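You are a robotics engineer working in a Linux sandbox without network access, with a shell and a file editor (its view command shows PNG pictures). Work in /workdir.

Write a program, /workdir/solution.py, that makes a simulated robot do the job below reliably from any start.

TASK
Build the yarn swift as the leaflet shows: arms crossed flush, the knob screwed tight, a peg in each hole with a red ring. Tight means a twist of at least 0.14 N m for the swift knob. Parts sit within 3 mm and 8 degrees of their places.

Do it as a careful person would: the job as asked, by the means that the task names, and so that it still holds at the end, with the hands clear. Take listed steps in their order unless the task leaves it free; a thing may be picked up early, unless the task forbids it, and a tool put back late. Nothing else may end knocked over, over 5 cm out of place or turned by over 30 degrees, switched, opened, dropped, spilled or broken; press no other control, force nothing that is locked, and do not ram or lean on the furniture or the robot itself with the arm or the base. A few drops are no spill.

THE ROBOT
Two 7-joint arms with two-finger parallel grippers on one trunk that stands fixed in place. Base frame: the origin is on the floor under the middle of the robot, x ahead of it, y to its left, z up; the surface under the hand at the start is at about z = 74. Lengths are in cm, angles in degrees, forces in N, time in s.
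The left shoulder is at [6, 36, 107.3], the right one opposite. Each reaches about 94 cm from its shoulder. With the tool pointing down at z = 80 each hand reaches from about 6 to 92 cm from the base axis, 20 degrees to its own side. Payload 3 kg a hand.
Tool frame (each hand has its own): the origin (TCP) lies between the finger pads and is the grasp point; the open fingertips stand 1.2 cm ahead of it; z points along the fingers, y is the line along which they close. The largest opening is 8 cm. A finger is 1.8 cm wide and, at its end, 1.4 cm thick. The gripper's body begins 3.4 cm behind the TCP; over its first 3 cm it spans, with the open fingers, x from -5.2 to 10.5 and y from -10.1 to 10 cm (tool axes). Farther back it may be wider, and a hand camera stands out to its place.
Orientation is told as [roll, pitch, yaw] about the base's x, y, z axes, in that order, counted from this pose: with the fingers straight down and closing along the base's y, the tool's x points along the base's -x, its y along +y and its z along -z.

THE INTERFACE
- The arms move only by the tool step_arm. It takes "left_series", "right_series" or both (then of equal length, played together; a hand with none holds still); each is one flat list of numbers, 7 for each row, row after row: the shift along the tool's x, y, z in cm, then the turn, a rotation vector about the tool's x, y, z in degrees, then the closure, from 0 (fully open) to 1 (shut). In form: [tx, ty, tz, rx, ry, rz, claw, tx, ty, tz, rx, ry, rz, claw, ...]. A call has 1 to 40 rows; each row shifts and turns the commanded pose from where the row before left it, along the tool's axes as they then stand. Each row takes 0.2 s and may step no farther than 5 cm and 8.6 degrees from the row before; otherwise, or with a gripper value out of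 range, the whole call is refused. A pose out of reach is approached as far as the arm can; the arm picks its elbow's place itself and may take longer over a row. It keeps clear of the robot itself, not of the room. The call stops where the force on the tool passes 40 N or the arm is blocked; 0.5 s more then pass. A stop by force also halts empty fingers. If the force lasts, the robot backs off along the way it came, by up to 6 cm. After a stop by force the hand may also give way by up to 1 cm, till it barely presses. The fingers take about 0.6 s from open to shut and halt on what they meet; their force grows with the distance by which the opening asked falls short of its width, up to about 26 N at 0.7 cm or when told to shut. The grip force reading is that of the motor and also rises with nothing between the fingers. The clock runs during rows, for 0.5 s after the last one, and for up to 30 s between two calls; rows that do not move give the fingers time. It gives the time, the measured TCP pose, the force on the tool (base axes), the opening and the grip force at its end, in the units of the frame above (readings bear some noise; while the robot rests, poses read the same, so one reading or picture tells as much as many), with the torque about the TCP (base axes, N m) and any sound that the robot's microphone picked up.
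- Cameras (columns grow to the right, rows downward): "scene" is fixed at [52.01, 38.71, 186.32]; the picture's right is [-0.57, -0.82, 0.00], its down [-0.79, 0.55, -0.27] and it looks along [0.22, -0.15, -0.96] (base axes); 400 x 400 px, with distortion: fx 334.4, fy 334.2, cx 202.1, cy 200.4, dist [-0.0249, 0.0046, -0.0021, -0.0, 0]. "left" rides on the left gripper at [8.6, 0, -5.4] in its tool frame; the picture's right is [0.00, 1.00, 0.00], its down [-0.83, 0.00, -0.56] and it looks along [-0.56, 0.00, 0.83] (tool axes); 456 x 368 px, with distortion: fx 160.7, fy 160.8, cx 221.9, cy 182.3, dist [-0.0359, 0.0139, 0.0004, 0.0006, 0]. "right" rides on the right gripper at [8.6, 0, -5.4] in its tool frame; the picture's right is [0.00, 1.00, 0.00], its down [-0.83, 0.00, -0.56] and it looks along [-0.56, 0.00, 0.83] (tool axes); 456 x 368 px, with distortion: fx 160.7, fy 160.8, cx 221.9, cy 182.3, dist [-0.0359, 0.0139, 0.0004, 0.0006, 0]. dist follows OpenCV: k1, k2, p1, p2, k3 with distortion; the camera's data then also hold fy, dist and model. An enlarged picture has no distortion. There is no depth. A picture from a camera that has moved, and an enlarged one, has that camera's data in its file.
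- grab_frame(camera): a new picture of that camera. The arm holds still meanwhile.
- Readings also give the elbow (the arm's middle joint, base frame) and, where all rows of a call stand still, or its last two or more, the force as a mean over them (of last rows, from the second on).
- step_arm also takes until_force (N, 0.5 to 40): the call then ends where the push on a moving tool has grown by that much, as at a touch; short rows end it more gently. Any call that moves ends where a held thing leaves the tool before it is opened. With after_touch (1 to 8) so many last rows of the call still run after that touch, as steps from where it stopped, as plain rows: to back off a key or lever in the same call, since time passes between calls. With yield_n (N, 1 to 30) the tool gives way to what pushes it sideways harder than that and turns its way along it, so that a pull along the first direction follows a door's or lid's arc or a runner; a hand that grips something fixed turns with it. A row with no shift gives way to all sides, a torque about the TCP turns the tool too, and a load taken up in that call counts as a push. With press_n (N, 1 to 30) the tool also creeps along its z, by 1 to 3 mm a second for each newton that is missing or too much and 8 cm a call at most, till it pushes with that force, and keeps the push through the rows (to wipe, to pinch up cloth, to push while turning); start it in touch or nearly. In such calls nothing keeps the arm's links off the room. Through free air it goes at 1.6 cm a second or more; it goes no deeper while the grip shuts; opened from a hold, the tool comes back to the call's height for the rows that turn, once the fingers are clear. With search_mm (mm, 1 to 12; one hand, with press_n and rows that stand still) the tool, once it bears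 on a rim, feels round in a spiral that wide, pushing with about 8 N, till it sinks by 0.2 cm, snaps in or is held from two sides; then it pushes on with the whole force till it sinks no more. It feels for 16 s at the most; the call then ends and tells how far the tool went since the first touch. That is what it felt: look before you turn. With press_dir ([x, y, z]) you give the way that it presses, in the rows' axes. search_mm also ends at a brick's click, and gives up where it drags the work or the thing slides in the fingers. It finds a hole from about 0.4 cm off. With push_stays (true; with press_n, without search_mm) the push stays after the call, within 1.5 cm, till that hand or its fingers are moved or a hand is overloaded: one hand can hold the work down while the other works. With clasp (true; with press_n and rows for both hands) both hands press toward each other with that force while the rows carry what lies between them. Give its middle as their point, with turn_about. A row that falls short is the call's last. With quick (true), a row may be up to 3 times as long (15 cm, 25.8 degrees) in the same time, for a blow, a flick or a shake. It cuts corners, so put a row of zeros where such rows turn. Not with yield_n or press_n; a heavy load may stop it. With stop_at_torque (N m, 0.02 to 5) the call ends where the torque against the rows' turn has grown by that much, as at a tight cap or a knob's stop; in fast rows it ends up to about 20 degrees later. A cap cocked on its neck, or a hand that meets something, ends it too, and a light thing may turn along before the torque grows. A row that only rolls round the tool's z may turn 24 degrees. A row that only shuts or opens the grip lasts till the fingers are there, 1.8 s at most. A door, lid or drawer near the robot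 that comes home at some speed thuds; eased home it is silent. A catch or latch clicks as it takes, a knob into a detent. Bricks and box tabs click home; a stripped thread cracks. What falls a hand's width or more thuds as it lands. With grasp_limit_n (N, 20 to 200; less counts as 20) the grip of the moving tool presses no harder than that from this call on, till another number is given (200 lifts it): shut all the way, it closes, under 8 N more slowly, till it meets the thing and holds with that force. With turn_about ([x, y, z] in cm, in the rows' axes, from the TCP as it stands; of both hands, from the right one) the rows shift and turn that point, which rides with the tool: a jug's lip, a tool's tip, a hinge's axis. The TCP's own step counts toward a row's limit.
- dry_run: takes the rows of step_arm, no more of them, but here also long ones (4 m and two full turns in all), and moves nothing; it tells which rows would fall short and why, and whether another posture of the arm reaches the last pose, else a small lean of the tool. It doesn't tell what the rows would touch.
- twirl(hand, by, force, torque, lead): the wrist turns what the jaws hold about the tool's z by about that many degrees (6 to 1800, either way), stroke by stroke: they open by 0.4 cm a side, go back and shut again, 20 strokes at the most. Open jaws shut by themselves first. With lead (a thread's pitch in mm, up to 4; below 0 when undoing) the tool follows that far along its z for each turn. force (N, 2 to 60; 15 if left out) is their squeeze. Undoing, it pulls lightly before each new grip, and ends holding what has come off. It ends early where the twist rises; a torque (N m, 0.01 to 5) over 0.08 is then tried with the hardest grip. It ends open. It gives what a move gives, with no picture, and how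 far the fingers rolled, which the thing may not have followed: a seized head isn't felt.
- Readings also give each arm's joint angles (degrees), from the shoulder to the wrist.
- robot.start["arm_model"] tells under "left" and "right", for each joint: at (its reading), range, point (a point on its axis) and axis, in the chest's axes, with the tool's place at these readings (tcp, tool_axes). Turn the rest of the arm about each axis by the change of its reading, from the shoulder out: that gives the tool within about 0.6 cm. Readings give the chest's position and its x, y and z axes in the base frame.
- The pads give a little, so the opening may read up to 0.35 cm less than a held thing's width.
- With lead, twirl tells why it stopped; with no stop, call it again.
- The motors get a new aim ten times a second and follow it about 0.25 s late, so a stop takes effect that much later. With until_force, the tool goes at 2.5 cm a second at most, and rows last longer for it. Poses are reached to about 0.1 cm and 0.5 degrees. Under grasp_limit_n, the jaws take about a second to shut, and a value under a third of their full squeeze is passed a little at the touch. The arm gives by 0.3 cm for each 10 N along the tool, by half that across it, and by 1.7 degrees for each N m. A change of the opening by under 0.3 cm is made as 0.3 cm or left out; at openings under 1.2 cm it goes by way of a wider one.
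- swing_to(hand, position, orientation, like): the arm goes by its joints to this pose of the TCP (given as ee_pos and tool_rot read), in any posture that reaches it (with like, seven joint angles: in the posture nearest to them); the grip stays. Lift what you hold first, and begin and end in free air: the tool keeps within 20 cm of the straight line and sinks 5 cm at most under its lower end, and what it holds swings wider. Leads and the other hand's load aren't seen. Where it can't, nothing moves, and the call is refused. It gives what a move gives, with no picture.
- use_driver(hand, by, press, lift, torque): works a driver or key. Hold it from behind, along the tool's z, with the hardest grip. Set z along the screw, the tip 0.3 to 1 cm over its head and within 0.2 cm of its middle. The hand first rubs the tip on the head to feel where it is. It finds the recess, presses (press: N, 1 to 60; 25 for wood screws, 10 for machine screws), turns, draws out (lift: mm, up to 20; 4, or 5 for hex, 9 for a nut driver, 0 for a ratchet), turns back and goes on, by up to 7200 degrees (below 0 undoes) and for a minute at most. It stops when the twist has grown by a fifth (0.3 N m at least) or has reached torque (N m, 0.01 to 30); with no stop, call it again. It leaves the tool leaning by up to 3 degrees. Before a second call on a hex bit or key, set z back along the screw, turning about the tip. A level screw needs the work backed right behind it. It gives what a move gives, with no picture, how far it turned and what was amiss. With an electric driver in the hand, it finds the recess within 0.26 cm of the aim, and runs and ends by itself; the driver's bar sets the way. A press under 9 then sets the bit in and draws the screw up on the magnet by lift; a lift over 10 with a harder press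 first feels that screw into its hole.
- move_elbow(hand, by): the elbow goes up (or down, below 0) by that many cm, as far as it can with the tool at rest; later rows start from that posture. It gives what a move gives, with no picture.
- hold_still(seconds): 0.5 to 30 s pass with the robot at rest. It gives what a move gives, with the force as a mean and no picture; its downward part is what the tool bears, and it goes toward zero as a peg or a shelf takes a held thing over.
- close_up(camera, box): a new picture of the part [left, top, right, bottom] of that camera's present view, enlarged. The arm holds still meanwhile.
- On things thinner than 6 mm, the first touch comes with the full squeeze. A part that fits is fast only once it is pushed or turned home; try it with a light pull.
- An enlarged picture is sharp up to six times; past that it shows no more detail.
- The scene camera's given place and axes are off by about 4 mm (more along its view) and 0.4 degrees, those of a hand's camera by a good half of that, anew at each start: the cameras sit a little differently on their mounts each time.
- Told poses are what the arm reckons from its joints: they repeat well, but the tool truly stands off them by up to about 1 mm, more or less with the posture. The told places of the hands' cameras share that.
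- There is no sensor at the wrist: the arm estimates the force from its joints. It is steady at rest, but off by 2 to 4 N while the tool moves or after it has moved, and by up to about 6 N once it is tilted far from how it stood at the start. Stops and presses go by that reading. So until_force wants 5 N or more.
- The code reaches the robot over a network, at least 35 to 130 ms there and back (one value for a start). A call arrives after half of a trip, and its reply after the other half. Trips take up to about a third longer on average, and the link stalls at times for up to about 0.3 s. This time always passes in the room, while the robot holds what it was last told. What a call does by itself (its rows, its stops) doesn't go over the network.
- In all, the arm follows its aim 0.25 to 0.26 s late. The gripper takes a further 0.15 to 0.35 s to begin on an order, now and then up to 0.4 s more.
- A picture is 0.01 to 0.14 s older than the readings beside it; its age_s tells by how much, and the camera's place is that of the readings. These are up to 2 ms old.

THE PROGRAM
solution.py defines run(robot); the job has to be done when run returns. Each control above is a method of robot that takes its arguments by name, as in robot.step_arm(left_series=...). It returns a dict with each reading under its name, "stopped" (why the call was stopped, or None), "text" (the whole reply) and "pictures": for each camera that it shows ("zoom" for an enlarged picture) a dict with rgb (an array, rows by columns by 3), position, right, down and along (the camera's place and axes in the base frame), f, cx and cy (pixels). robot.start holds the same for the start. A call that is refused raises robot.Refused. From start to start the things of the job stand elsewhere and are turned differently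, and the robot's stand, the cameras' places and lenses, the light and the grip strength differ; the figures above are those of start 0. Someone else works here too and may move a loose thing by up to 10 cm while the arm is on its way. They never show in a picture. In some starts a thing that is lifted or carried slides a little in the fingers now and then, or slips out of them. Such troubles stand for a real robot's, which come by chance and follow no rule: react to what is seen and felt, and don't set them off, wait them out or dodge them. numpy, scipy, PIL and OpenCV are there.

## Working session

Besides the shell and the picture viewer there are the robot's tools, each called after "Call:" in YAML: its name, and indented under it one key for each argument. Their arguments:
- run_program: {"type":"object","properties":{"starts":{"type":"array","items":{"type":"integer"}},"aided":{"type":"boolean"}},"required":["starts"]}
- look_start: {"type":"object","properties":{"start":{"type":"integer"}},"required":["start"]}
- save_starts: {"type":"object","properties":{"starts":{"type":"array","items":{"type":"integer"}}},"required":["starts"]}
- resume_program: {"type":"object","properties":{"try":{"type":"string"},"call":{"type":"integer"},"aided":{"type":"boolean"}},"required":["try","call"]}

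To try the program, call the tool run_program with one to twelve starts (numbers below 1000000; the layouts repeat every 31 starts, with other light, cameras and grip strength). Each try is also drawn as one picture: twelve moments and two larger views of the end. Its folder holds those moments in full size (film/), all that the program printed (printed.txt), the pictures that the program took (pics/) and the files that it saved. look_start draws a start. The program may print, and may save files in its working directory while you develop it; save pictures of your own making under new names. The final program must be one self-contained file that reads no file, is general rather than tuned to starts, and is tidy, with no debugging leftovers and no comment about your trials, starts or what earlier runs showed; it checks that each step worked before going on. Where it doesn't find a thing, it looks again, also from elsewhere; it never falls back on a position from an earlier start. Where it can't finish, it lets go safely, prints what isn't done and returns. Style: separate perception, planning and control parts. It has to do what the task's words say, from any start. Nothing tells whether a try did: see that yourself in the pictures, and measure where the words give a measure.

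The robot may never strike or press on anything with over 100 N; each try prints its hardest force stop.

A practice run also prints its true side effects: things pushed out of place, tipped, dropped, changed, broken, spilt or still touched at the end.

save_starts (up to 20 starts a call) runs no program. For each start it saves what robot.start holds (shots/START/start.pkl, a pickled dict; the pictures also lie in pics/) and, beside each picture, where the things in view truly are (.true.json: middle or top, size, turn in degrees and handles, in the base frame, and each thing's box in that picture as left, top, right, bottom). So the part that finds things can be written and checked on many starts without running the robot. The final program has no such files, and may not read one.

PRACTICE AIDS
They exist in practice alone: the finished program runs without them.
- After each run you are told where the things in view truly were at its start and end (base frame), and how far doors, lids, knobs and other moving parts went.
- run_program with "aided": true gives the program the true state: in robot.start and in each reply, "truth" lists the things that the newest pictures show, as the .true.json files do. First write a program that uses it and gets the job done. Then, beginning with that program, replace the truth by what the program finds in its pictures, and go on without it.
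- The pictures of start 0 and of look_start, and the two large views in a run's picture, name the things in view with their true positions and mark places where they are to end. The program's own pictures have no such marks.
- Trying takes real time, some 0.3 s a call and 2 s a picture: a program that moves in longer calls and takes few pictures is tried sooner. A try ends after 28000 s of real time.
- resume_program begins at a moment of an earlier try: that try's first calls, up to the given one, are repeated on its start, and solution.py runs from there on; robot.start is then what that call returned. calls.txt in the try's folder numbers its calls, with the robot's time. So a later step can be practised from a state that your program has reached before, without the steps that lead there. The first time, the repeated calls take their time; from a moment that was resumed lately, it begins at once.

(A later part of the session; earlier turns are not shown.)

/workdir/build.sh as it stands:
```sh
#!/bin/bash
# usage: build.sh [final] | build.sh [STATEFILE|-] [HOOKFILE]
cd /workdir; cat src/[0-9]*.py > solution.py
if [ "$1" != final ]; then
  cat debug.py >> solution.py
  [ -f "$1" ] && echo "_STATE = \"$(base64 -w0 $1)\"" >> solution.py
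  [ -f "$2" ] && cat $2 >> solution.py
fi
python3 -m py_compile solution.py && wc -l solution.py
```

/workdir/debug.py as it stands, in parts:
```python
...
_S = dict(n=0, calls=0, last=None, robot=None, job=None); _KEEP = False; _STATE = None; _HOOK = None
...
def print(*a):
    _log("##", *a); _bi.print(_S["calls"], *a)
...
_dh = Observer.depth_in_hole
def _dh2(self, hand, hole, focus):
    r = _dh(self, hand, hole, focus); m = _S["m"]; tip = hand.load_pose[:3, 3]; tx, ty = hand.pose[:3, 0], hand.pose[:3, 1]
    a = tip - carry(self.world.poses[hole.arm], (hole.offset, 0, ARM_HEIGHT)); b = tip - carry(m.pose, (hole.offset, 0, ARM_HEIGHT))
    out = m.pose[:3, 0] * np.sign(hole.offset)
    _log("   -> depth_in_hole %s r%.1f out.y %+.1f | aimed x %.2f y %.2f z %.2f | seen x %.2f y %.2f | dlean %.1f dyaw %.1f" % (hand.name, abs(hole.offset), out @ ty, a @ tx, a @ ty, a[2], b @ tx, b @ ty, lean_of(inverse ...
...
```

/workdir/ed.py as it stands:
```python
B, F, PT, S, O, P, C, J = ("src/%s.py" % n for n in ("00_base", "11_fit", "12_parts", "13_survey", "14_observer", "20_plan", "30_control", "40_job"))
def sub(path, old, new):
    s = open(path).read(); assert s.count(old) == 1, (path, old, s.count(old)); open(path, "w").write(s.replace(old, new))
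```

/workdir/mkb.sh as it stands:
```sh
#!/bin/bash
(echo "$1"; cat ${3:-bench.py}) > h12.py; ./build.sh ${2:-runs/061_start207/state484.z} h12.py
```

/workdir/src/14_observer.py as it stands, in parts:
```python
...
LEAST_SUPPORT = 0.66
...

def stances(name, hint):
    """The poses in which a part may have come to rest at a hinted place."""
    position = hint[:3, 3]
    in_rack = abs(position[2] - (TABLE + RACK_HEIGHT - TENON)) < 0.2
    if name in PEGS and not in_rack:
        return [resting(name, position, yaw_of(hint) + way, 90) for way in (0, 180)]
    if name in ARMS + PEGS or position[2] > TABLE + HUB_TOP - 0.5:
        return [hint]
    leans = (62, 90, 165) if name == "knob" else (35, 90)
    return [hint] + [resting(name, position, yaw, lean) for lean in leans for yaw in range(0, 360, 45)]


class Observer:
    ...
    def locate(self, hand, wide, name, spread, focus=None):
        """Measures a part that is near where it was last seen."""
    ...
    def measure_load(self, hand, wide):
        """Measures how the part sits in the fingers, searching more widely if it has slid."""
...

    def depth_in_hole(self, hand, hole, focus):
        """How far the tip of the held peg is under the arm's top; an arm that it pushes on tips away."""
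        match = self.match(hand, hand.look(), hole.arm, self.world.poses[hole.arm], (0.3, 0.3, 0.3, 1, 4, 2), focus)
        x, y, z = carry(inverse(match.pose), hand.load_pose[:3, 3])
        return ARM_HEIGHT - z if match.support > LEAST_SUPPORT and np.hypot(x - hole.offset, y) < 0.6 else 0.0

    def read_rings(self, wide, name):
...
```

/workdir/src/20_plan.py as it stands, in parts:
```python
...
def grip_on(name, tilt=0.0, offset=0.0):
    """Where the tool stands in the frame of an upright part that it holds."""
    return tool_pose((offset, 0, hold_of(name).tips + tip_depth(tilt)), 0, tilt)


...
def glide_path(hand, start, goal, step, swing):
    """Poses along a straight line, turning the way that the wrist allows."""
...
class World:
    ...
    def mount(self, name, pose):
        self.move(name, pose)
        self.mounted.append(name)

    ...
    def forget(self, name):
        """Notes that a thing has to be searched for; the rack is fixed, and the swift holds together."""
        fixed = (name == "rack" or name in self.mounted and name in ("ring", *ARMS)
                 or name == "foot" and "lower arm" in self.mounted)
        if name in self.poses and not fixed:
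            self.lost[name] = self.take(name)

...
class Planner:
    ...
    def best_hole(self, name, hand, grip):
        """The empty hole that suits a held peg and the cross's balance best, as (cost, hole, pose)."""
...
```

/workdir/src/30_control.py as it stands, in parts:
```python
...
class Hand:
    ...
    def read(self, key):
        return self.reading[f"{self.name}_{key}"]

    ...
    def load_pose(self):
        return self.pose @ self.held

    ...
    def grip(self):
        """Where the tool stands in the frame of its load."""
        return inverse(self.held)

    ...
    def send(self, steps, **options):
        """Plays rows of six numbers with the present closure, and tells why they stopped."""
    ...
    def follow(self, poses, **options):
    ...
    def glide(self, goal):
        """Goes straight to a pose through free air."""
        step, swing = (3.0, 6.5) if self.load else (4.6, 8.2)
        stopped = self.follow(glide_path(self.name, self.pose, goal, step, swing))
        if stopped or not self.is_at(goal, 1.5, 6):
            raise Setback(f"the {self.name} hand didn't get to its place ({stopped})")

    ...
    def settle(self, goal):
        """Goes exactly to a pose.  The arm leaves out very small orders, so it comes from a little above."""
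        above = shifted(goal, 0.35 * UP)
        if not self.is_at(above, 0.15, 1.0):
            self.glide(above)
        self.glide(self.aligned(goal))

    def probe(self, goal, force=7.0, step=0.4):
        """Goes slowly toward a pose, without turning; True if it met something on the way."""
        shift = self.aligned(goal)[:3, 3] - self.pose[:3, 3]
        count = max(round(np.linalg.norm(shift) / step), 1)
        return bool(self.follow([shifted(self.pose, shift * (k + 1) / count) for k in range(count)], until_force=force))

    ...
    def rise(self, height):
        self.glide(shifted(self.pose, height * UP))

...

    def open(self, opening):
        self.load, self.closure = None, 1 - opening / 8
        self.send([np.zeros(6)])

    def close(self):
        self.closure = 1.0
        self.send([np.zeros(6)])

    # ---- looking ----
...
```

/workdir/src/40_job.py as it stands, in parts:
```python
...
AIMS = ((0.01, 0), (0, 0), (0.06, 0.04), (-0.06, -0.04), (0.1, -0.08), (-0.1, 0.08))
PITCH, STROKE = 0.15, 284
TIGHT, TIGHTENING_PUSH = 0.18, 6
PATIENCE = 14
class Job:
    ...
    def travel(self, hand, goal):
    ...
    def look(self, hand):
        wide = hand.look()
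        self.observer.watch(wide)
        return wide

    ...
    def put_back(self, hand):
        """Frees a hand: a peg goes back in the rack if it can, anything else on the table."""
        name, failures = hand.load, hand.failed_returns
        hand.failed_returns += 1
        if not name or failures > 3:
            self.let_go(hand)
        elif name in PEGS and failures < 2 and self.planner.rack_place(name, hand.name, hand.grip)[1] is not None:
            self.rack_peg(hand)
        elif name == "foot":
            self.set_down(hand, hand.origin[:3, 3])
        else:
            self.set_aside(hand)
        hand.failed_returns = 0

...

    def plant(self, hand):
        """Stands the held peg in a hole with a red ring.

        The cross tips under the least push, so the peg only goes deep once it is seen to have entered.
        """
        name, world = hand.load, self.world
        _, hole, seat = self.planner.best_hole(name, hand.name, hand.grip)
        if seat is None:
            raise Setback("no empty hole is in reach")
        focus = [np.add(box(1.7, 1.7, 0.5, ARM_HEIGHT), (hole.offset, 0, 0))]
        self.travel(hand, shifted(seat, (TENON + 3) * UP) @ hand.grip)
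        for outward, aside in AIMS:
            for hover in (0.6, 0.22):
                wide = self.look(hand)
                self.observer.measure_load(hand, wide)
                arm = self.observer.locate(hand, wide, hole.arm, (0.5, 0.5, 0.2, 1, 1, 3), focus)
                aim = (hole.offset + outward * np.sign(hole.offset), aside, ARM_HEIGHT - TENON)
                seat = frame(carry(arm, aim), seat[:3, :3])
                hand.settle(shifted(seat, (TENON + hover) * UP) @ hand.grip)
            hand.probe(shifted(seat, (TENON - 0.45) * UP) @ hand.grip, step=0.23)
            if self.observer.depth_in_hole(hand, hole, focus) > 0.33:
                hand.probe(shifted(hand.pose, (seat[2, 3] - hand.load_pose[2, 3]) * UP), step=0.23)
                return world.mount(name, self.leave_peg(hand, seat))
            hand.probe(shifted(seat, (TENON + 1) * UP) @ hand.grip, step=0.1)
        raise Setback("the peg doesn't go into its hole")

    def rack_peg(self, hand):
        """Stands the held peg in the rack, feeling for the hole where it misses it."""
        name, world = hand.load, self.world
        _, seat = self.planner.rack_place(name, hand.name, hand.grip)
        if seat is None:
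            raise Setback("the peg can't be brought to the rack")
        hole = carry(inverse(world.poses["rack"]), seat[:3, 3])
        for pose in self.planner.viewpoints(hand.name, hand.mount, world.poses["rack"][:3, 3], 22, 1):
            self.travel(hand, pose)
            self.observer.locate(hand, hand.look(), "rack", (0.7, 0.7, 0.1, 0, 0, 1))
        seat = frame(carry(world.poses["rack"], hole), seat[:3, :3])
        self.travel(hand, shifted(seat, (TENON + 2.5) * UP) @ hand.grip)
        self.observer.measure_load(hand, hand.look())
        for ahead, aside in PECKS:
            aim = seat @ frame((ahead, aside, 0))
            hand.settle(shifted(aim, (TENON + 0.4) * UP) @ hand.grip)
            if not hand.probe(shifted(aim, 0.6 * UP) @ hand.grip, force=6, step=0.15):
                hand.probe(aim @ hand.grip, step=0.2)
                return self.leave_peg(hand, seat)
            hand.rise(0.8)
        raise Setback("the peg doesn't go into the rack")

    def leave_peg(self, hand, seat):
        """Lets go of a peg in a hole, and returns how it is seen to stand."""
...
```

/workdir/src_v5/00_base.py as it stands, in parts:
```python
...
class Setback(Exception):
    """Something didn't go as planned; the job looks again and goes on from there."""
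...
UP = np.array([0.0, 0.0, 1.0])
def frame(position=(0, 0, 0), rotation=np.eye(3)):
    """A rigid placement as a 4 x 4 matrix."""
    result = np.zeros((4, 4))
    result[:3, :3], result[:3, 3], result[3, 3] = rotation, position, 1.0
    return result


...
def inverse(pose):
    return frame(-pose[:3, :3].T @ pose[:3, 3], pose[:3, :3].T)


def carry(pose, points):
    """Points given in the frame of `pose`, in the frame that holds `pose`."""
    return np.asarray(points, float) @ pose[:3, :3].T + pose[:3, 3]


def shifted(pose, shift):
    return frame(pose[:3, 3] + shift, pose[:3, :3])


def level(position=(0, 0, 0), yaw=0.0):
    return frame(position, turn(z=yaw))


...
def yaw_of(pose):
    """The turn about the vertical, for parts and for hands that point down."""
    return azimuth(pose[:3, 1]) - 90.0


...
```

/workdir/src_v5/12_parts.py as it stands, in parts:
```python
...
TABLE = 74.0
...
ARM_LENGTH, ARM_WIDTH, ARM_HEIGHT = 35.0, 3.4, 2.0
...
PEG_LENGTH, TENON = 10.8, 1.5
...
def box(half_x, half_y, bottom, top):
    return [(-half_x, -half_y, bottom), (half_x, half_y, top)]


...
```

```bash
cd /workdir; cat runs/0[4-6]*/log.txt 2>/dev/null | grep -o "leave_peg.*tilt [-0-9]*" | awk '{print $NF}' | sort -n | uniq -c; cat runs/0[4-6]*/log.txt | grep "held peg" | grep -o " l[0-9.]*" | tr -d ' l' | sort -n | awk '{a[NR]=$1} END{print NR, a[int(NR*.5)], a[int(NR*.9)], a[int(NR*.97)], a[NR]}'; grep -n "def strain" -A26 src/20_plan.py; grep -n "def pick\b" -A30 src/20_plan.py
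```

```text
     43 0
     31 1
      1 2
      1 3
      7 4
      3 5
      3 8
      1 11
      1 12
      1 15
      1 16
      2 17
      5 21
      1 49
      1 50
460 0.3 1.4 41.5 90.0
355:    def strain(hand, tool, opening, spheres):
356-        """What it costs to go straight down to this pose; infinite if it can't be done."""
357-        spare = min(spare_reach(hand, tool), spare_reach(hand, shifted(tool, LOOK_HEIGHT * UP)))
358-        if spare < 0.5 or lowest(tool, HAND_BODY) < 0.7 or abs(wrist_turn(hand, tool)) > WRIST_SPAN:
359-            return np.inf
360-        forearm, room = forearm_pose(hand, tool), np.inf
361-        if forearm[:3, 2] @ tool[:3, 2] > np.sin(np.radians(WRIST_BACKBEND)):
362-            return np.inf
363-        stages = [(shifted(tool, rise * UP), hand_boxes(opening)) for rise in (0, 1.5, 3, LOOK_HEIGHT)]
364-        for pose, boxes in stages + [(forearm, FOREARM_BOXES)]:
365-            room = min(room, clearance([pose], boxes, spheres))
366-            if room < 0.25:
367-                return np.inf
368-        return 3 * max(1.2 - room, 0) + 1.5 * max(2.0 - spare, 0) + max(tilt_of(tool) - STEEP, 0) / 12
369-
370-    def pick(self, name, hands=HANDS, then=lambda hand, grip: 0.0, tilts=None, limit=np.inf, extra=()):
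371-        """The best grasp on a part, counting what `then` says it costs to go on with it."""
372-        pose, options = self.world.poses[name], []
373-        for hand in hands:
374-            toward, distance = bearing(hand, pose[:3, 3]), gap(pose[:3, 3], SHOULDERS[hand])
375-            tipped = is_tipped(name, pose)
376-            grips = tipped_grips(name, pose, toward) if tipped else upright_grips(name, pose, toward, tilts)
377-            options += [(cost + distance / 40, hand, turned, grip) for cost, turned, grip in grips if distance < 100]
378-        spheres = np.vstack([self.obstacles(name, pose[:3, 3]), *extra])
379-        best, onward = None, {}
380-        for cost, hand, turned, grip in sorted(options, key=first):
381-            key = (hand, grip.round(2).tobytes())
370:    def pick(self, name, hands=HANDS, then=lambda hand, grip: 0.0, tilts=None, limit=np.inf, extra=()):
371-        """The best grasp on a part, counting what `then` says it costs to go on with it."""
372-        pose, options = self.world.poses[name], []
373-        for hand in hands:
374-            toward, distance = bearing(hand, pose[:3, 3]), gap(pose[:3, 3], SHOULDERS[hand])
375-            tipped = is_tipped(name, pose)
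376-            grips = tipped_grips(name, pose, toward) if tipped else upright_grips(name, pose, toward, tilts)
377-            options += [(cost + distance / 40, hand, turned, grip) for cost, turned, grip in grips if distance < 100]
378-        spheres = np.vstack([self.obstacles(name, pose[:3, 3]), *extra])
379-        best, onward = None, {}
380-        for cost, hand, turned, grip in sorted(options, key=first):
381-            key = (hand, grip.round(2).tobytes())
382-            if cost > limit:
383-                break
384-            for narrower, opening in enumerate(hold_of(name).openings):
385-                total = cost + 0.7 * narrower
386-                if total + onward.get(key, 0.0) < limit:
387-                    total += self.strain(hand, turned @ grip, opening, spheres)
388-                    if total < limit and key not in onward:
389-                        onward[key] = then(hand, grip)
390-                    if total + onward.get(key, 0.0) < limit:
391-                        limit = total + onward[key]
392-                        best = Grasp(hand, turned, grip, opening, limit)
393-        return best
394-
395-    def place(self, name, hand, grip, position, yaws=None, liked=None, lean=0.0):
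396-        """The best pose for a held part that is to rest at a position, as (cost, pose)."""
397-        toward = bearing(hand, position)
398-        yaws = toward + np.arange(-180, 180, 15) if yaws is None else yaws
399-        liked = toward if liked is None else liked
400-        spheres, best = self.obstacles(name, position), (np.inf, None)
```

```bash
cd /workdir; rm -rf src_v6; cp -r src src_v6; cat > e1.py <<'EOF'
import sys; sys.path.insert(0,'/workdir')
from ed import *
s=open(J).read()
a=s.index("    def plant(self, hand):"); b=s.index("    def rack_peg(self, hand):")
new='''    def plant(self, hand):
        """Stands the held peg in a hole with a red ring.

        The cross tips under the least push, so the peg is let down hanging loosely by its head,
        and only goes deep once it is seen to have entered.
        """
        name = hand.load
        _, hole, seat = self.planner.best_hole(name, hand.name, hand.grip)
        if seat is None:
            raise Setback("no empty hole is in reach")
        self.travel(hand, shifted(seat, (TENON + 3) * UP) @ hand.grip)
        perch = frame(self.sight(hand, hole, -PERCH, 0), seat[:3, :3])
        slack = 0.4 if self.hang(hand, perch) else 0.0
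        for outward, aside in AIMS:
            for hover in (0.6, 0.25):
                mouth = frame(self.sight(hand, hole, outward, aside), hand.load_pose[:3, :3])
                hand.settle(shifted(mouth, hover * UP) @ hand.grip)
            hand.probe(shifted(mouth, -0.55 * UP) @ hand.grip, step=0.23)
            if self.observer.depth_in_hole(hand, hole) > 0.33:
                hand.probe(shifted(hand.pose, (mouth[2, 3] - TENON - slack - hand.load_pose[2, 3]) * UP), step=0.23)
                return self.world.mount(name, self.leave_peg(hand, frame(mouth[:3, 3] - TENON * UP, seat[:3, :3])))
            hand.probe(shifted(mouth, 0.8 * UP) @ hand.grip, step=0.15)
        raise Setback("the peg doesn't go into its hole")

    def sight(self, hand, hole, outward, aside):
        """Measures the held peg and the arm, and returns a point of the arm's top by the hole."""
        wide = self.look(hand)
        self.observer.measure_load(hand, wide)
        arm = self.observer.locate(hand, wide, hole.arm, (0.5, 0.5, 0.2, 1, 1, 3), surroundings(hole))
        return carry(arm, (hole.offset + outward * np.sign(hole.offset), aside, ARM_HEIGHT))

    @staticmethod
    def hang(hand, perch):
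        """Stands the held peg on a perch, loosens the fingers and lifts it by its head; False if they are on that."""
        if hand.width > HANGING_OPENING - 0.22:
            return False
        hand.settle(shifted(perch, 0.5 * UP) @ hand.grip)
        hand.probe(shifted(perch, -0.08 * UP) @ hand.grip, step=0.2)
        hand.set_fingers(HANGING_OPENING)
        hand.held = inverse(frame(HANGING_HEIGHT * UP, hand.grip[:3, :3]))
        hand.probe(shifted(perch, 0.7 * UP) @ hand.grip, step=0.3)
        return True

'''
open(J,'w').write(s[:a]+new+s[b:])
sub(J,'''PITCH, STROKE = 0.15, 284
''','''# A peg is stood this far inward of its hole; at this opening it then hangs with its end this far under the TCP.
PERCH, HANGING_OPENING, HANGING_HEIGHT = 1.75, 1.55, 9.45
PITCH, STROKE = 0.15, 284
''')
sub(J,'''        hand.failed_returns += 1
''','''        hand.failed_returns += 1
        if name and hand.closure < 1:
            hand.close()
''')
sub(C,'''    def open(self, opening):
        self.load, self.closure = None, 1 - opening / 8
        self.send([np.zeros(6)])

    def close(self):
        self.closure = 1.0
        self.send([np.zeros(6)])
''','''    def set_fingers(self, opening):
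        self.closure = 1 - opening / 8
        self.send([np.zeros(6)])

    def open(self, opening):
        self.load = None
        self.set_fingers(opening)

    def close(self):
        self.set_fingers(0)
''')
sub(O,'''    def depth_in_hole(self, hand, hole, focus):
        """How far the tip of the held peg is under the arm's top; an arm that it pushes on tips away."""
        match = self.match(hand, hand.look(), hole.arm, self.world.poses[hole.arm], (0.3, 0.3, 0.3, 1, 4, 2), focus)
        x, y, z = carry(inverse(match.pose), hand.load_pose[:3, 3])
        return ARM_HEIGHT - z if match.support > LEAST_SUPPORT and np.hypot(x - hole.offset, y) < 0.6 else 0.0
''','''    def depth_in_hole(self, hand, hole):
        """How far the tip of the held peg is under the arm's top; on the rim it stays behind or tips the arm."""
        wide = hand.look()
        peg = self.match(hand, wide, hand.load, shifted(hand.load_pose, 0.25 * UP), (0.3, 0.15, 0.5, 1, 3, 1))
        arm = self.match(hand, wide, hole.arm, self.world.poses[hole.arm], (0.3, 0.3, 0.3, 1, 4, 2), surroundings(hole))
        x, y, z = carry(inverse(arm.pose), peg.pose[:3, 3])
        seen = min(peg.support, arm.support) > LEAST_SUPPORT
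        return ARM_HEIGHT - z if seen and np.hypot(x - hole.offset, y) < 0.6 else 0.0
''')
sub(O,'''def stances(name, hint):''','''def surroundings(hole):
    return [np.add(box(1.7, 1.7, 0.5, ARM_HEIGHT), (hole.offset, 0, 0))]


def stances(name, hint):''')
d=open('/workdir/debug.py').read()
d=d.replace("def _dh2(self, hand, hole, focus):\n    r = _dh(self, hand, hole, focus)","def _dh2(self, hand, hole):\n    r = _dh(self, hand, hole)")
open('/workdir/debug.py','w').write(d)
EOF
python3 e1.py
cat > b2.py <<'EOF'
def _HOOK(job):
    hand = [h for h in job.hands.values() if h.load][0]
    name, world = hand.load, job.world
    def on_cross():
        r = job.robot.grab_frame(camera="scene")
        return [t for t in r["truth"] if "peg" in t["name"] and 84 < t["centre"][2] < 88]
    hand.probe(shifted(hand.pose, 2.5 * UP))
    n0 = len(on_cross()); res = []
    for k in range(N):
        c0 = _S["calls"]
        try:
            job.plant(hand)
        except Setback as e:
            _bi.print("cycle", k, "SETBACK", e, hand.heard_thud); break
        ts = on_cross(); res.append("%d:%s" % (_S["calls"] - c0, [round(t["centre"][2], 2) for t in ts]))
        if len(ts) < n0 or hand.heard_thud: _bi.print("THROW", k); break
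        pose = world.poses[name]; tilt = TILTS[k % len(TILTS)]
        yaw = yaw_of(world.poses[name])
        seat = level(pose[:3, 3], yaw); grip = grip_on(name, tilt)
        hand.settle(shifted(seat, 4.5 * UP) @ grip); hand.settle(shifted(seat, 1 * UP) @ grip); hand.settle(seat @ grip)
        hand.set_fingers(1.55); hand.probe(shifted(hand.pose, 3.4 * UP), step=0.3)
        hand.load = name; world.forget(name); world.lost.pop(name, None)
        hand.held = inverse(frame(HANGING_HEIGHT * UP, grip[:3, :3]))
        hole = job.planner.best_hole(name, hand.name, hand.grip)[1]
        perch = frame(job.sight(hand, hole, -PERCH, 0), seat[:3, :3])
        hand.settle(shifted(perch, 0.5 * UP) @ hand.grip); hand.probe(perch @ grip, step=0.3); hand.close(); hand.held = inverse(grip)
        hand.rise(1.5)
    _bi.print("done", len(res), res)
    return True
EOF
./mkb.sh "N=6; TILTS=(0, 0, 12, 20, 0, 4)" runs/061_start207/state484.z b2.py
```

```text
2709 solution.py
```

Call:
resume_program:
  try: "runs/061_start207"
  call: 506
  aided: true

```text
start 207: the program ran to its end; ended at 853 s after 327 calls; force stops 0; side effects: swift peg0 on the floor; picture: runs/094_start207/film.png
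truly, at the start (base frame, cm): swift foot middle [73.6, 18.6, 78.2], turned 38.0 degrees; bearing ring middle [82.7, -3.5, 74.5], turned 115.0 degrees; lower swift arm middle [78.9, 37.1, 75.0], turned 1.0 degrees; upper swift arm middle [83.4, 50.2, 75.0], turned 12.0 degrees; skein peg middle [76.0, -11.0, 79.9], turned -90.0 degrees; skein peg middle [76.0, -16.0, 79.9], turned -90.0 degrees; skein peg middle [76.0, -21.0, 79.9], turned -90.0 degrees; skein peg middle [76.0, -26.0, 79.9], turned -90.0 degrees; swift knob middle [69.1, -32.8, 75.3], turned 125.0 degrees
truly, at the end (base frame, cm): swift foot middle [61.4, 4.0, 78.2], turned -63.0 degrees; lower swift arm middle [61.4, 4.0, 80.0], turned 176.0 degrees; upper swift arm middle [61.4, 4.0, 80.0], turned -94.0 degrees; skein peg middle [76.0, -16.0, 79.9], turned -90.0 degrees; skein peg middle [62.4, 16.0, 84.9], turned -139.0 degrees; skein peg middle [76.0, -26.0, 79.9], turned -90.0 degrees; swift knob middle [61.4, 4.0, 82.5], turned -122.0 degrees
THROW 5
done 6 ['38:[84.9, 84.9]', '38:[84.9, 84.9]', '40:[84.9, 84.9]', '40:[84.9, 84.9]', '38:[84.9, 84.9]', '38:[84.9]']
```

```bash
cd /workdir; cut -c1-190 runs/094_start207/log.txt | tail -42
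```

```text
[ 667  737.8]    f089 r upper arm sup 0.95 n856 [61.41  4.04 78.96] y-94.6 l0.4 d [ 0.02 -0.   -0.02] [-0.14 -0.01  0.  ]
[ 676  746.4]    f090 r held peg 2 sup 0.94 n406 [62.23 14.25 81.85] y-4.5 l1.2 d [ 0.11 -0.06  0.21] [-0.53 -1.13 -0.  ]
[ 677  746.4]    f091 r upper arm sup 0.95 n830 [61.38  4.06 78.96] y-94.6 l0.5 d [-0.02 -0.03  0.  ] [0.09 0.01 0.  ]
[ 683  750.4]    f092 r held peg 2 sup 0.97 n408 [62.37 16.02 81.57] y-4.5 l1.5 d [ 0.05  0.   -0.  ] [ 0.02 -0.35 -0.  ]
[ 684  750.4]    f093 r upper arm sup 0.96 n745 [61.4   4.04 78.97] y-94.6 l0.5 d [0.01 0.02 0.01] [ 0.07 -0.03 -0.05]
[ 690  754.5]    f094 r held peg 2 sup 0.98 n370 [62.37 16.01 80.36] y-4.5 l2.1 d [ 0.05  0.01 -0.24] [ 0.09 -0.71 -0.01]
[ 691  754.5]    f095 r upper arm sup 0.96 n661 [61.39  4.06 78.97] y-94.6 l0.5 d [-0.01 -0.01 -0.  ] [-0.02  0.03  0.01]
[ 691  754.5]    -> depth_in_hole right r12.0 out.y +1.0 | aimed x 0.16 y -0.01 z -0.59 | seen x 0.15 y -0.02 | dlean 0.0 dyaw 0.0 0.59
[ 698  762.2]    f096 r peg 2 sup 1.00 n422 [62.36 16.   79.48] y-4.6 l0.7 d [ 0.01 -0.02  0.03] [-0.02 -0.75  0.  ]
[ 698  762.2]    -> leave_peg gap -0.36 seen -0.39 tilt 12
[ 711  773.5]    f097 r held peg 2 sup 0.90 n392 [62.36 15.94 81.98] y-4.5 l0.6 d [ 0.06 -0.03  0.26] [-0.36 -0.85 -0.  ]
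[ 712  773.5]    f098 r upper arm sup 0.95 n725 [61.4   4.04 78.95] y-94.6 l0.6 d [ 0.   -0.   -0.02] [0.04 0.04 0.02]
[ 716  778.9]    -> close width 1.25
[ 717  779.8] plant right:peg 2
[ 722  782.2]    f099 r held peg 2 sup 0.93 n332 [62.27 16.11 83.93] y-4.5 l0.4 d [-0.07  0.03 -0.  ] [-0.02  0.29  0.  ]
[ 723  782.2]    f100 r upper arm sup 0.95 n800 [61.4   4.06 78.96] y-94.6 l0.5 d [-0.02  0.    0.01] [-0.1  -0.03  0.02]
[ 732  790.6]    f101 r held peg 2 sup 0.87 n376 [62.36 14.27 81.86] y-5.0 l0.6 d [0.12 0.02 0.29] [-0.11 -0.84 -0.  ]
[ 733  790.6]    f102 r upper arm sup 0.93 n787 [61.41  4.05 78.95] y-94.5 l0.5 d [ 0.01  0.01 -0.  ] [0.01 0.07 0.03]
[ 739  794.6]    f103 r held peg 2 sup 0.91 n374 [62.4  16.07 81.6 ] y-5.0 l0.8 d [ 0.04  0.   -0.  ] [ 0.02 -0.17  0.  ]
[ 740  794.6]    f104 r upper arm sup 0.95 n707 [61.4   4.05 78.95] y-94.6 l0.5 d [ 0.   -0.01 -0.01] [ 0.02 -0.08 -0.04]
[ 746  798.8]    f105 r held peg 2 sup 0.94 n336 [62.34 15.96 80.39] y-5.0 l0.7 d [-0.04  0.   -0.25] [-0.01  0.07  0.  ]
[ 747  798.8]    f106 r upper arm sup 0.95 n610 [61.39  4.04 78.96] y-94.6 l0.5 d [ 0.01 -0.01  0.01] [ 0.02 -0.02 -0.04]
[ 747  798.8]    -> depth_in_hole right r12.0 out.y +1.0 | aimed x 0.14 y -0.05 z -0.53 | seen x 0.15 y -0.04 | dlean 0.0 dyaw -0.0 0.54
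[ 754  806.9]    f107 r peg 2 sup 1.00 n410 [62.37 15.98 79.48] y-4.6 l0.6 d [ 0.03 -0.05  0.05] [-0.01 -0.6  -0.  ]
[ 754  806.9]    -> leave_peg gap -0.38 seen -0.43 tilt 20
[ 767  818.9]    f108 r held peg 2 sup 0.97 n390 [62.36 15.99 81.83] y-4.9 l0.8 d [-0.03  0.08  0.19] [ 0.16 -0.65  0.  ]
[ 768  818.9]    f109 r upper arm sup 0.96 n811 [61.38  4.04 79.01] y-94.6 l0.4 d [ 0.01 -0.02  0.06] [-0.1   0.03  0.02]
[ 772  824.5]    -> close width 1.25
[ 773  825.4]    SOUND heard: thud
[ 773  825.4] plant right:peg 2
[ 778  827.8]    f110 r held peg 2 sup 0.90 n344 [62.43 16.05 83.94] y-4.7 l2.4 d [ 0.06  0.06 -0.08] [ 0.16 -2.42  0.  ]
[ 779  827.8]    f111 r upper arm sup 0.96 n900 [61.41  4.02 79.  ] y-94.5 l0.4 d [ 0.02  0.03 -0.  ] [-0.02 -0.04  0.04]
[ 788  836.5]    f112 r held peg 2 sup 0.92 n402 [62.04 14.23 81.93] y-4.7 l0.4 d [-0.2   0.01  0.19] [-0.18 -0.47  0.  ]
[ 789  836.5]    f113 r upper arm sup 0.95 n887 [61.4   4.03 79.02] y-94.5 l0.4 d [-0.02 -0.01  0.02] [-0.01 -0.01  0.  ]
[ 795  840.6]    f114 r held peg 2 sup 0.95 n403 [62.29 15.99 81.61] y-4.7 l0.4 d [-0.   -0.01 -0.  ] [-0.04  0.04  0.  ]
[ 796  840.6]    f115 r upper arm sup 0.96 n801 [61.36  4.01 79.  ] y-94.6 l0.4 d [ 0.03 -0.04 -0.02] [ 0.01 -0.02 -0.04]
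[ 802  844.5]    f116 r held peg 2 sup 0.98 n376 [62.39 16.   80.5 ] y-4.7 l0.5 d [-0.01  0.   -0.24] [ 0.02 -0.16  0.  ]
[ 803  844.5]    f117 r upper arm sup 0.96 n734 [61.39  4.02 79.02] y-94.6 l0.4 d [-0.01  0.03  0.01] [-0.02 -0.01 -0.02]
[ 803  844.5]    -> depth_in_hole right r12.0 out.y +1.0 | aimed x -0.12 y 0.03 z -0.48 | seen x -0.09 y 0.02 | dlean 0.0 dyaw -0.0 0.48
[ 810  852.4]    f118 r peg 2 sup 0.99 n416 [62.38 16.01 79.52] y-4.6 l0.5 d [0.07 0.03 0.05] [-0.07 -0.49  0.  ]
[ 810  852.4]    -> leave_peg gap -0.51 seen -0.56 tilt 2
[ 811  852.4] end
```

```bash
cd /workdir; ls runs/094_start207 | head -5; ls runs/094_start207/pics | tail -22 | tr '\n' ' '; sed -n '/^76[6-9]\|^77[0-4]/p' runs/094_start207/joints.txt | cut -c1-80; tail -95 runs/094_start207/calls.txt | head -60 | cut -c1-150 | sed -n '46,58p'
```

```text
calls.txt
f055.jpg
f056.jpg
f057.jpg
f058.jpg
869_right.json 869_right.png 870_zoom.json 870_zoom.png 871_zoom.json 871_zoom.png 872_zoom.json 872_zoom.png 876_right.json 876_right.png 877_zoom.json 877_zoom.png 878_zoom.json 878_zoom.png 879_zoom.json 879_zoom.png 886_right.json 886_right.png 887_zoom.json 887_zoom.png 888_scene.json 888_scene.png 769 right [62.3, 14.14, 91.09] [-0.3, 0.7, -4.3] [37.0, 48.1, 6.9, 69.6, -5.4, 6
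770 right [62.42, 14.23, 90.76] [-0.3, 0.7, -4.3] [37.1, 48.8, 6.9, 69.0, -5.4, 
771 right [62.19, 14.35, 89.24] [-0.3, 0.7, -4.3] [37.2, 49.7, 6.8, 69.6, -5.5, 
772 right [62.2, 14.35, 89.23] [-0.3, 0.8, -4.3] [37.2, 49.7, 6.8, 69.6, -5.5, 6
773 right [62.23, 14.31, 90.66] [-0.3, 0.8, -4.3] [37.2, 48.7, 6.9, 69.3, -5.4, 
774 right [62.35, 15.98, 92.18] [0.0, 0.0, -4.7] [38.5, 50.1, 6.7, 64.5, -5.7, 6
784 814.9 s step_arm
785 817.8 s step_arm
786 818.9 s hold_still
787 819.0 s grab_frame
788 819.1 s close_up
789 819.2 s close_up
790 819.5 s close_up
791 820.9 s step_arm
792 821.7 s step_arm
793 823.3 s step_arm
794 824.5 s step_arm
795 825.4 s step_arm
796 826.6 s step_arm
```

View /workdir/runs/094_start207/film.png

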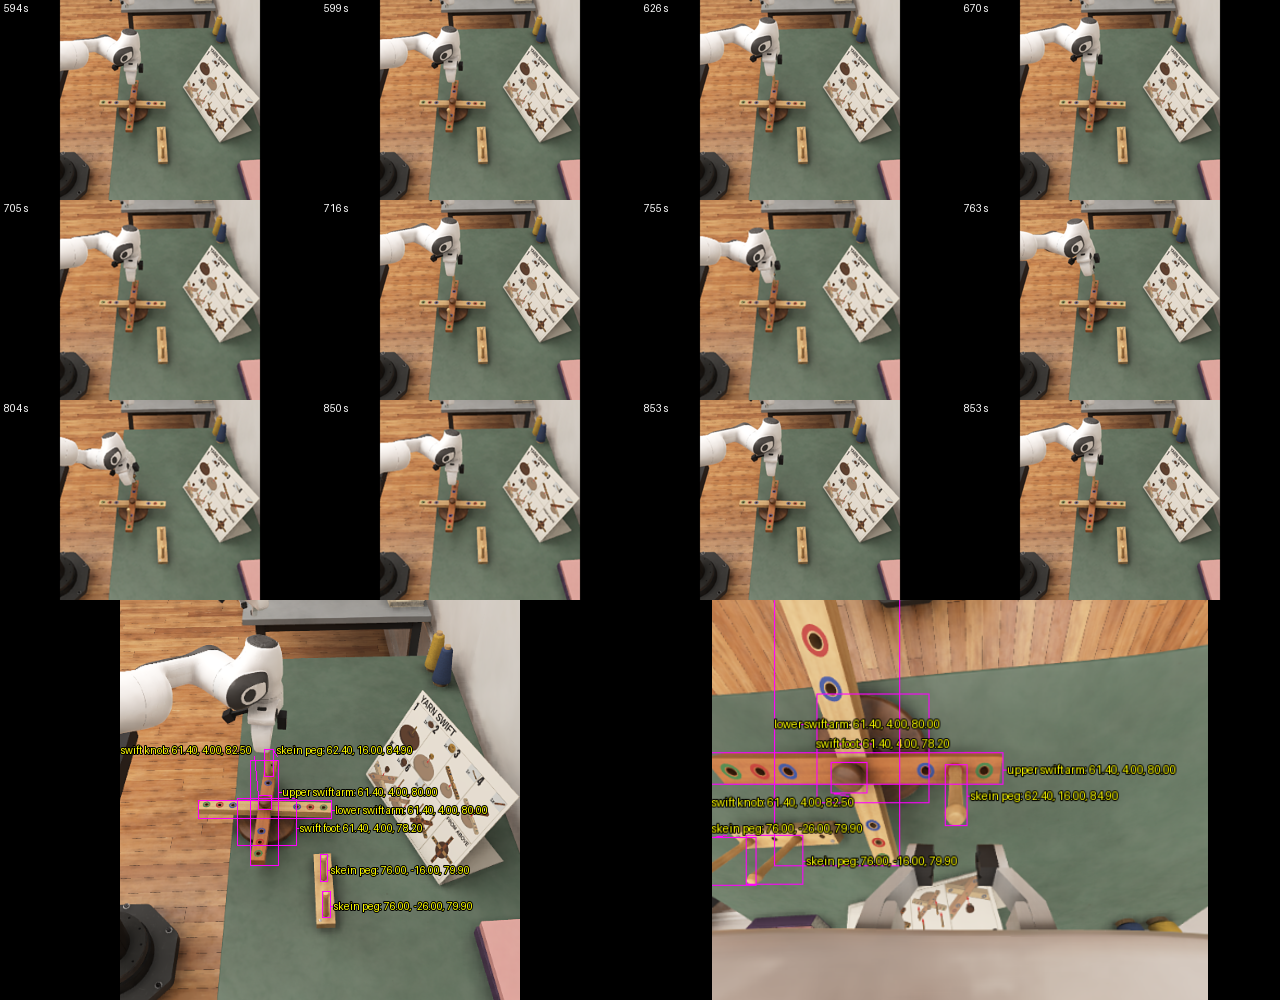

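```bash
cd /workdir/runs/094_start207; grep -l '' pics/*_right.json | tail -7 | tr '\n' ' '; python3 - <<'EOF'
import glob,cv2,numpy as np
fs=sorted(glob.glob('pics/*_right.png'))[-8:-4]
print(fs)
ims=[cv2.resize(cv2.imread(f)[100:260,0:320],None,fx=2,fy=2) for f in fs]
cv2.imwrite('/tmp/m1.png',np.vstack([np.hstack(ims[:2]),np.hstack(ims[2:])]))
EOF
```

```text
pics/829_right.json pics/841_right.json pics/852_right.json pics/862_right.json pics/869_right.json pics/876_right.json pics/886_right.json ['pics/819_right.png', 'pics/829_right.png', 'pics/841_right.png', 'pics/852_right.png']
```

View /tmp/m1.png

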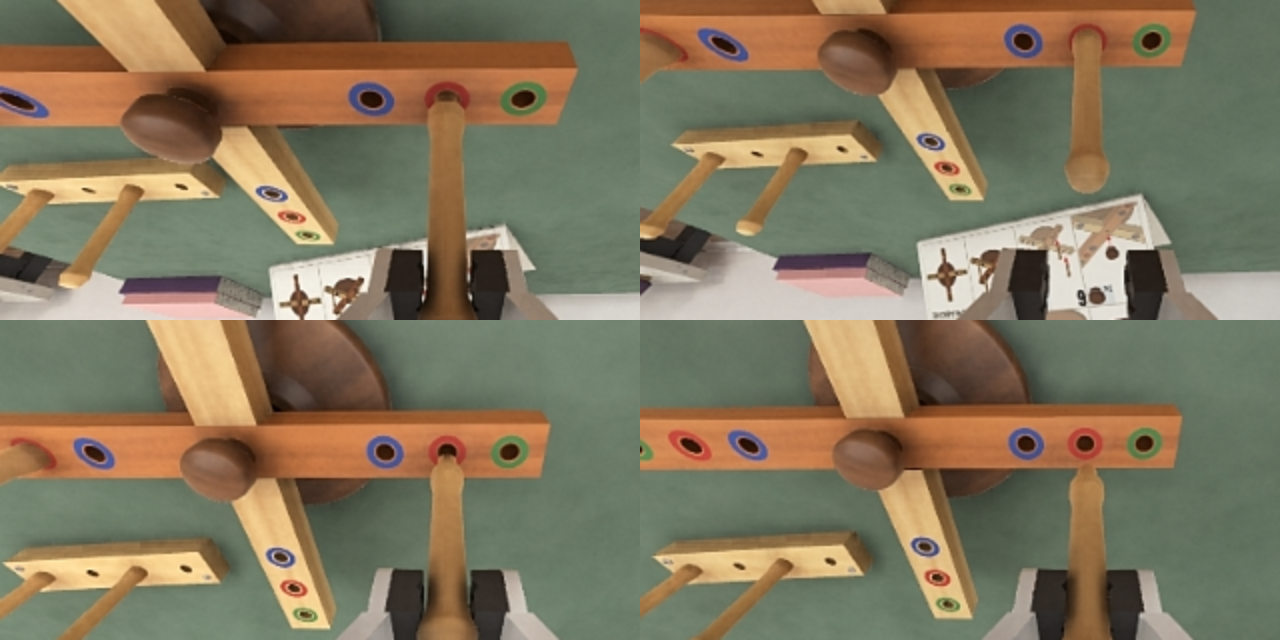

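```bash
cd /workdir; python3 - <<'EOF'
s=open('b2.py').read()
a=s.index("        hole = job.planner.best_hole(name"); b=s.index('    _bi.print("done"')
s=s[:a]+'''        perch = level((69.5, 21, TABLE), yaw)
        hand.glide(shifted(perch, 8.5 * UP) @ hand.grip); hand.glide(shifted(perch, 1.0 * UP) @ hand.grip); hand.follow(glide_path(hand.name, hand.pose, perch @ grip, 0.4, 3)); hand.close(); hand.held = inverse(grip)
        hand.rise(10)
        if hand.heard_thud: _bi.print("THUD in reload", k); break
'''+s[b:]
s=s.replace('hand.settle(shifted(seat, 4.5 * UP) @ grip); hand.settle(shifted(seat, 1 * UP) @ grip); hand.settle(seat @ grip)','hand.glide(shifted(seat, 4.5 * UP) @ grip); hand.settle(shifted(seat, 0.4 * UP) @ grip)').replace("3.4 * UP","3.0 * UP")
s=s.replace('res.append("%d:%s" % (_S["calls"] - c0, [round(t["centre"][2], 2) for t in ts]))','res.append(_S["calls"] - c0)')
open('b2.py','w').write(s)
EOF
./mkb.sh "N=16; TILTS=(0, 0, 12, 0, 20, 4)" runs/061_start207/state484.z b2.py
```

```text
2709 solution.py
```

Call:
resume_program:
  try: "runs/061_start207"
  call: 506
  aided: true

```text
start 207: the program ran to its end; ended at 635 s after 49 calls; force stops 0; side effects: swift peg2 is still touched; picture: runs/095_start207/film.png
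truly, at the start (base frame, cm): swift foot middle [73.6, 18.6, 78.2], turned 38.0 degrees; bearing ring middle [82.7, -3.5, 74.5], turned 115.0 degrees; lower swift arm middle [78.9, 37.1, 75.0], turned 1.0 degrees; upper swift arm middle [83.4, 50.2, 75.0], turned 12.0 degrees; skein peg middle [76.0, -11.0, 79.9], turned -90.0 degrees; skein peg middle [76.0, -16.0, 79.9], turned -90.0 degrees; skein peg middle [76.0, -21.0, 79.9], turned -90.0 degrees; skein peg middle [76.0, -26.0, 79.9], turned -90.0 degrees; swift knob middle [69.1, -32.8, 75.3], turned 125.0 degrees
truly, at the end (base frame, cm): swift foot middle [61.4, 4.0, 78.2], turned -63.0 degrees; lower swift arm middle [61.4, 4.0, 80.0], turned 176.0 degrees; upper swift arm middle [61.4, 4.0, 80.0], turned -95.0 degrees; skein peg middle [60.5, -7.9, 84.9], turned -139.0 degrees; skein peg middle [76.0, -16.0, 79.9], turned -90.0 degrees; skein peg middle [65.7, 18.2, 87.7], turned -139.0 degrees; skein peg middle [76.0, -26.0, 79.9], turned -90.0 degrees; swift knob middle [61.4, 4.0, 82.5], turned -122.0 degrees; leaflet middle [106.5, 4.7, 87.3], turned -70.0 degrees
Traceback (most recent call last):
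  File "solution.py", line 2675, in run
    if not (_HOOK and _HOOK(job)): job.run()
                      ~~~~~^^^^^
  File "solution.py", line 2705, in _HOOK
    hand.glide(shifted(perch, 8.5 * UP) @ hand.grip); hand.glide(shifted(perch, 1.0 * UP) @ hand.grip); hand.follow(glide_path(hand.name, hand.pose, perch @ grip, 0.4, 3)); hand.close(); hand.held = inverse(grip)
    ~~~~~~~~~~^^^^^^^^^^^^^^^^^^^^^^^^^^^^^^^^^^^^^^
  File "solution.py", line 1835, in glide
    raise Setback(f"the {self.name} hand didn't get to its place ({stopped})")
<run_path>.Setback: the right hand didn't get to its place (None)
```

```bash
cd /workdir; grep "depth_in_hole\|SOUND\|STOP" $(ls -d runs/* | tail -1)/log.txt | cut -c1-160
```

```text
[ 519  617.8]    -> depth_in_hole right r12.0 out.y +1.0 | aimed x -0.05 y 0.00 z -0.53 | seen x -0.03 y -0.00 | dlean 0.0 dyaw -0.0 0.51
```

```bash
cd /workdir; grep -n '"foot": Part' -A4 src/12_parts.py | cut -c1-130; sed -i 's/(69.5, 21, TABLE)/(68.0, 13.5, TABLE)/' b2.py; ./mkb.sh "N=14; TILTS=(0, 0, 12, 0, 20, 4)" runs/061_start207/state484.z b2.py
```

```text
57:    "foot": Part(
58-        Turned([(0, 0), (7.78, 0), (7.95, 0.28), (7.95, 1.61), (7.36, 2.0), (3.4, 2.0), (2.2, 3.0),
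59-                (2.2, HUB_TOP), (0.392, HUB_TOP), (0.392, 7.27), (0.4, 7.28), (0.4, 8.26),
60-                (0.298, 8.42), (0, 8.42)], creases=(7, 8, 9, 12), spacing=0.2),
61-        np.array([box(7.4, 3.1, 0, 2), box(3.1, 7.4, 0, 2), box(5.7, 5.7, 0, 2),
2709 solution.py
```

Call:
resume_program:
  try: "runs/061_start207"
  call: 506
  aided: true

```text
start 207: the program ran to its end; ended at 1087 s after 552 calls; force stops 0; side effects: none; picture: runs/096_start207/film.png
truly, at the start (base frame, cm): swift foot middle [73.6, 18.6, 78.2], turned 38.0 degrees; bearing ring middle [82.7, -3.5, 74.5], turned 115.0 degrees; lower swift arm middle [78.9, 37.1, 75.0], turned 1.0 degrees; upper swift arm middle [83.4, 50.2, 75.0], turned 12.0 degrees; skein peg middle [76.0, -11.0, 79.9], turned -90.0 degrees; skein peg middle [76.0, -16.0, 79.9], turned -90.0 degrees; skein peg middle [76.0, -21.0, 79.9], turned -90.0 degrees; skein peg middle [76.0, -26.0, 79.9], turned -90.0 degrees; swift knob middle [69.1, -32.8, 75.3], turned 125.0 degrees
truly, at the end (base frame, cm): swift foot middle [61.5, 4.0, 78.2], turned -63.0 degrees; lower swift arm middle [61.5, 4.0, 80.0], turned 170.0 degrees; upper swift arm middle [61.4, 4.0, 80.0], turned -100.0 degrees; skein peg middle [59.4, -7.8, 84.9], turned -115.0 degrees; skein peg middle [76.0, -16.0, 79.9], turned -90.0 degrees; skein peg middle [18.0, 13.5, 5.3], turned 86.0 degrees; skein peg middle [76.0, -26.0, 79.9], turned -90.0 degrees; swift knob middle [61.5, 4.0, 82.5], turned -122.0 degrees
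cycle 11 SETBACK the peg 2 can't be made out in the fingers True
done 11 [38, 38, 38, 38, 38, 38, 38, 38, 38, 38, 38]
```

```bash
cd /workdir; grep "depth_in_hole\|SOUND\|STOP" $(ls -d runs/* | tail -1)/log.txt | cut -c1-160
```

```text
[ 519  618.0]    -> depth_in_hole right r12.0 out.y +1.0 | aimed x -0.07 y -0.02 z -0.60 | seen x -0.05 y -0.02 | dlean 0.0 dyaw -0.0 0.57
[ 567  661.2]    -> depth_in_hole right r12.0 out.y +1.0 | aimed x 0.01 y 0.05 z -0.47 | seen x 0.04 y 0.04 | dlean 0.0 dyaw 0.0 0.46
[ 615  704.6]    -> depth_in_hole right r12.0 out.y +1.0 | aimed x 0.01 y -0.01 z -0.54 | seen x 0.02 y -0.02 | dlean 0.1 dyaw -0.0 0.51
[ 663  747.8]    -> depth_in_hole right r12.0 out.y +1.0 | aimed x 0.11 y -0.00 z -0.46 | seen x 0.08 y 0.01 | dlean 0.0 dyaw -0.0 0.49
[ 711  791.3]    -> depth_in_hole right r12.0 out.y +1.0 | aimed x -0.02 y 0.01 z -0.59 | seen x -0.02 y 0.02 | dlean 0.0 dyaw -0.0 0.57
[ 759  835.1]    -> depth_in_hole right r12.0 out.y +1.0 | aimed x 0.20 y 0.04 z -0.60 | seen x 0.20 y 0.02 | dlean 0.1 dyaw -0.0 0.68
[ 807  878.0]    -> depth_in_hole right r12.0 out.y +1.0 | aimed x 0.03 y 0.11 z -0.58 | seen x 0.04 y 0.10 | dlean 0.0 dyaw -0.0 0.57
[ 855  921.0]    -> depth_in_hole right r12.0 out.y +1.0 | aimed x -0.01 y 0.05 z -0.55 | seen x 0.03 y 0.04 | dlean 0.0 dyaw -0.0 0.51
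[ 903  964.6]    -> depth_in_hole right r12.0 out.y +1.0 | aimed x -0.04 y 0.05 z -0.52 | seen x -0.03 y 0.06 | dlean 0.0 dyaw -0.0 0.53
[ 951 1007.6]    -> depth_in_hole right r12.0 out.y +1.0 | aimed x 0.05 y 0.01 z -0.62 | seen x 0.07 y 0.03 | dlean 0.1 dyaw -0.0 0.59
[ 999 1050.8]    -> depth_in_hole right r12.0 out.y +1.0 | aimed x 0.03 y 0.07 z -0.47 | seen x 0.01 y 0.03 | dlean 0.0 dyaw -0.0 0.44
[1028 1084.9]    SOUND heard: thud, thud, thud
```

```bash
cd /workdir/runs/096_start207; tail -12 log.txt | cut -c1-170; tail -9 joints.txt | cut -c1-62; python3 - <<'EOF'
import glob,cv2,numpy as np
fs=sorted(glob.glob('pics/*_right.png'),key=lambda f:int(f.split('/')[1].split('_')[0]))[-2:]
ims=[cv2.resize(cv2.imread(f),None,fx=1.4,fy=1.4) for f in fs]
cv2.imwrite('/tmp/m1.png',np.hstack(ims))
EOF
```

```text
[ 999 1050.8]    -> depth_in_hole right r12.0 out.y +1.0 | aimed x 0.03 y 0.07 z -0.47 | seen x 0.01 y 0.03 | dlean 0.0 dyaw -0.0 0.44
[1006 1058.8]    f153 r peg 2 sup 0.99 n416 [62.54 16.02 79.52] y-5.7 l0.5 d [-0.03  0.04  0.02] [-0.03 -0.54 -0.  ]
[1006 1058.8]    -> leave_peg gap -0.49 seen -0.51 tilt 0
[1016 1073.2]    -> close width 1.25
[1017 1075.0] plant right:peg 2
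[1022 1077.6]    f154 r held peg 2 sup 0.94 n330 [62.73 15.88 83.98] y-5.5 l0.2 d [0.17 0.04 0.01] [-0.02  0.19  0.  ]
[1023 1077.6]    f155 r upper arm sup 0.94 n804 [61.37  4.04 78.96] y-95.7 l0.5 d [-0.02 -0.03 -0.06] [ 0.04  0.   -0.03]
[1028 1084.9]    SOUND heard: thud, thud, thud
[1032 1086.0]    f156 r held peg 2 sup 0.25 n370 [62.36 14.05 81.24] y-5.5 l1.1 d [-0.03 -0.17 -0.43] [-0.74 -0.39 -0.  ]
[1034 1086.0]    f157 r held peg 2 sup 0.24 n408 [62.5  14.03 81.24] y-5.5 l3.3 d [ 0.11 -0.18 -0.43] [-0.52 -2.86  0.01]
[1036 1086.0]    f158 r held peg 2 sup 0.39 n396 [59.98 14.59 83.45] y-5.7 l9.8 d [-2.44  0.13  1.8 ] [ 0.87 10.17 -0.15]
[1036 1086.0] end
1015 right [68.06, 13.48, 82.37] [-0.2, -20.0, -5.4] [42.3, 56
1016 right [68.06, 13.48, 82.37] [-0.2, -20.0, -5.4] [42.3, 56
1017 right [67.99, 13.5, 92.34] [-0.2, -19.9, -5.4] [42.1, 47.
1018 right [62.55, 15.9, 92.37] [-0.1, -20.1, -5.4] [46.7, 42.
1024 right [62.23, 14.26, 90.16] [-0.1, -20.1, -5.5] [46.3, 41
1025 right [62.21, 14.23, 89.88] [-0.1, -20.1, -5.5] [46.3, 41
1026 right [62.2, 14.25, 89.22] [0.0, -20.1, -5.5] [46.3, 42.3
1027 right [62.21, 14.24, 89.12] [0.0, -20.6, -5.5] [46.7, 42.
1028 right [62.35, 14.22, 91.16] [0.0, -20.6, -5.5] [46.4, 40.
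```

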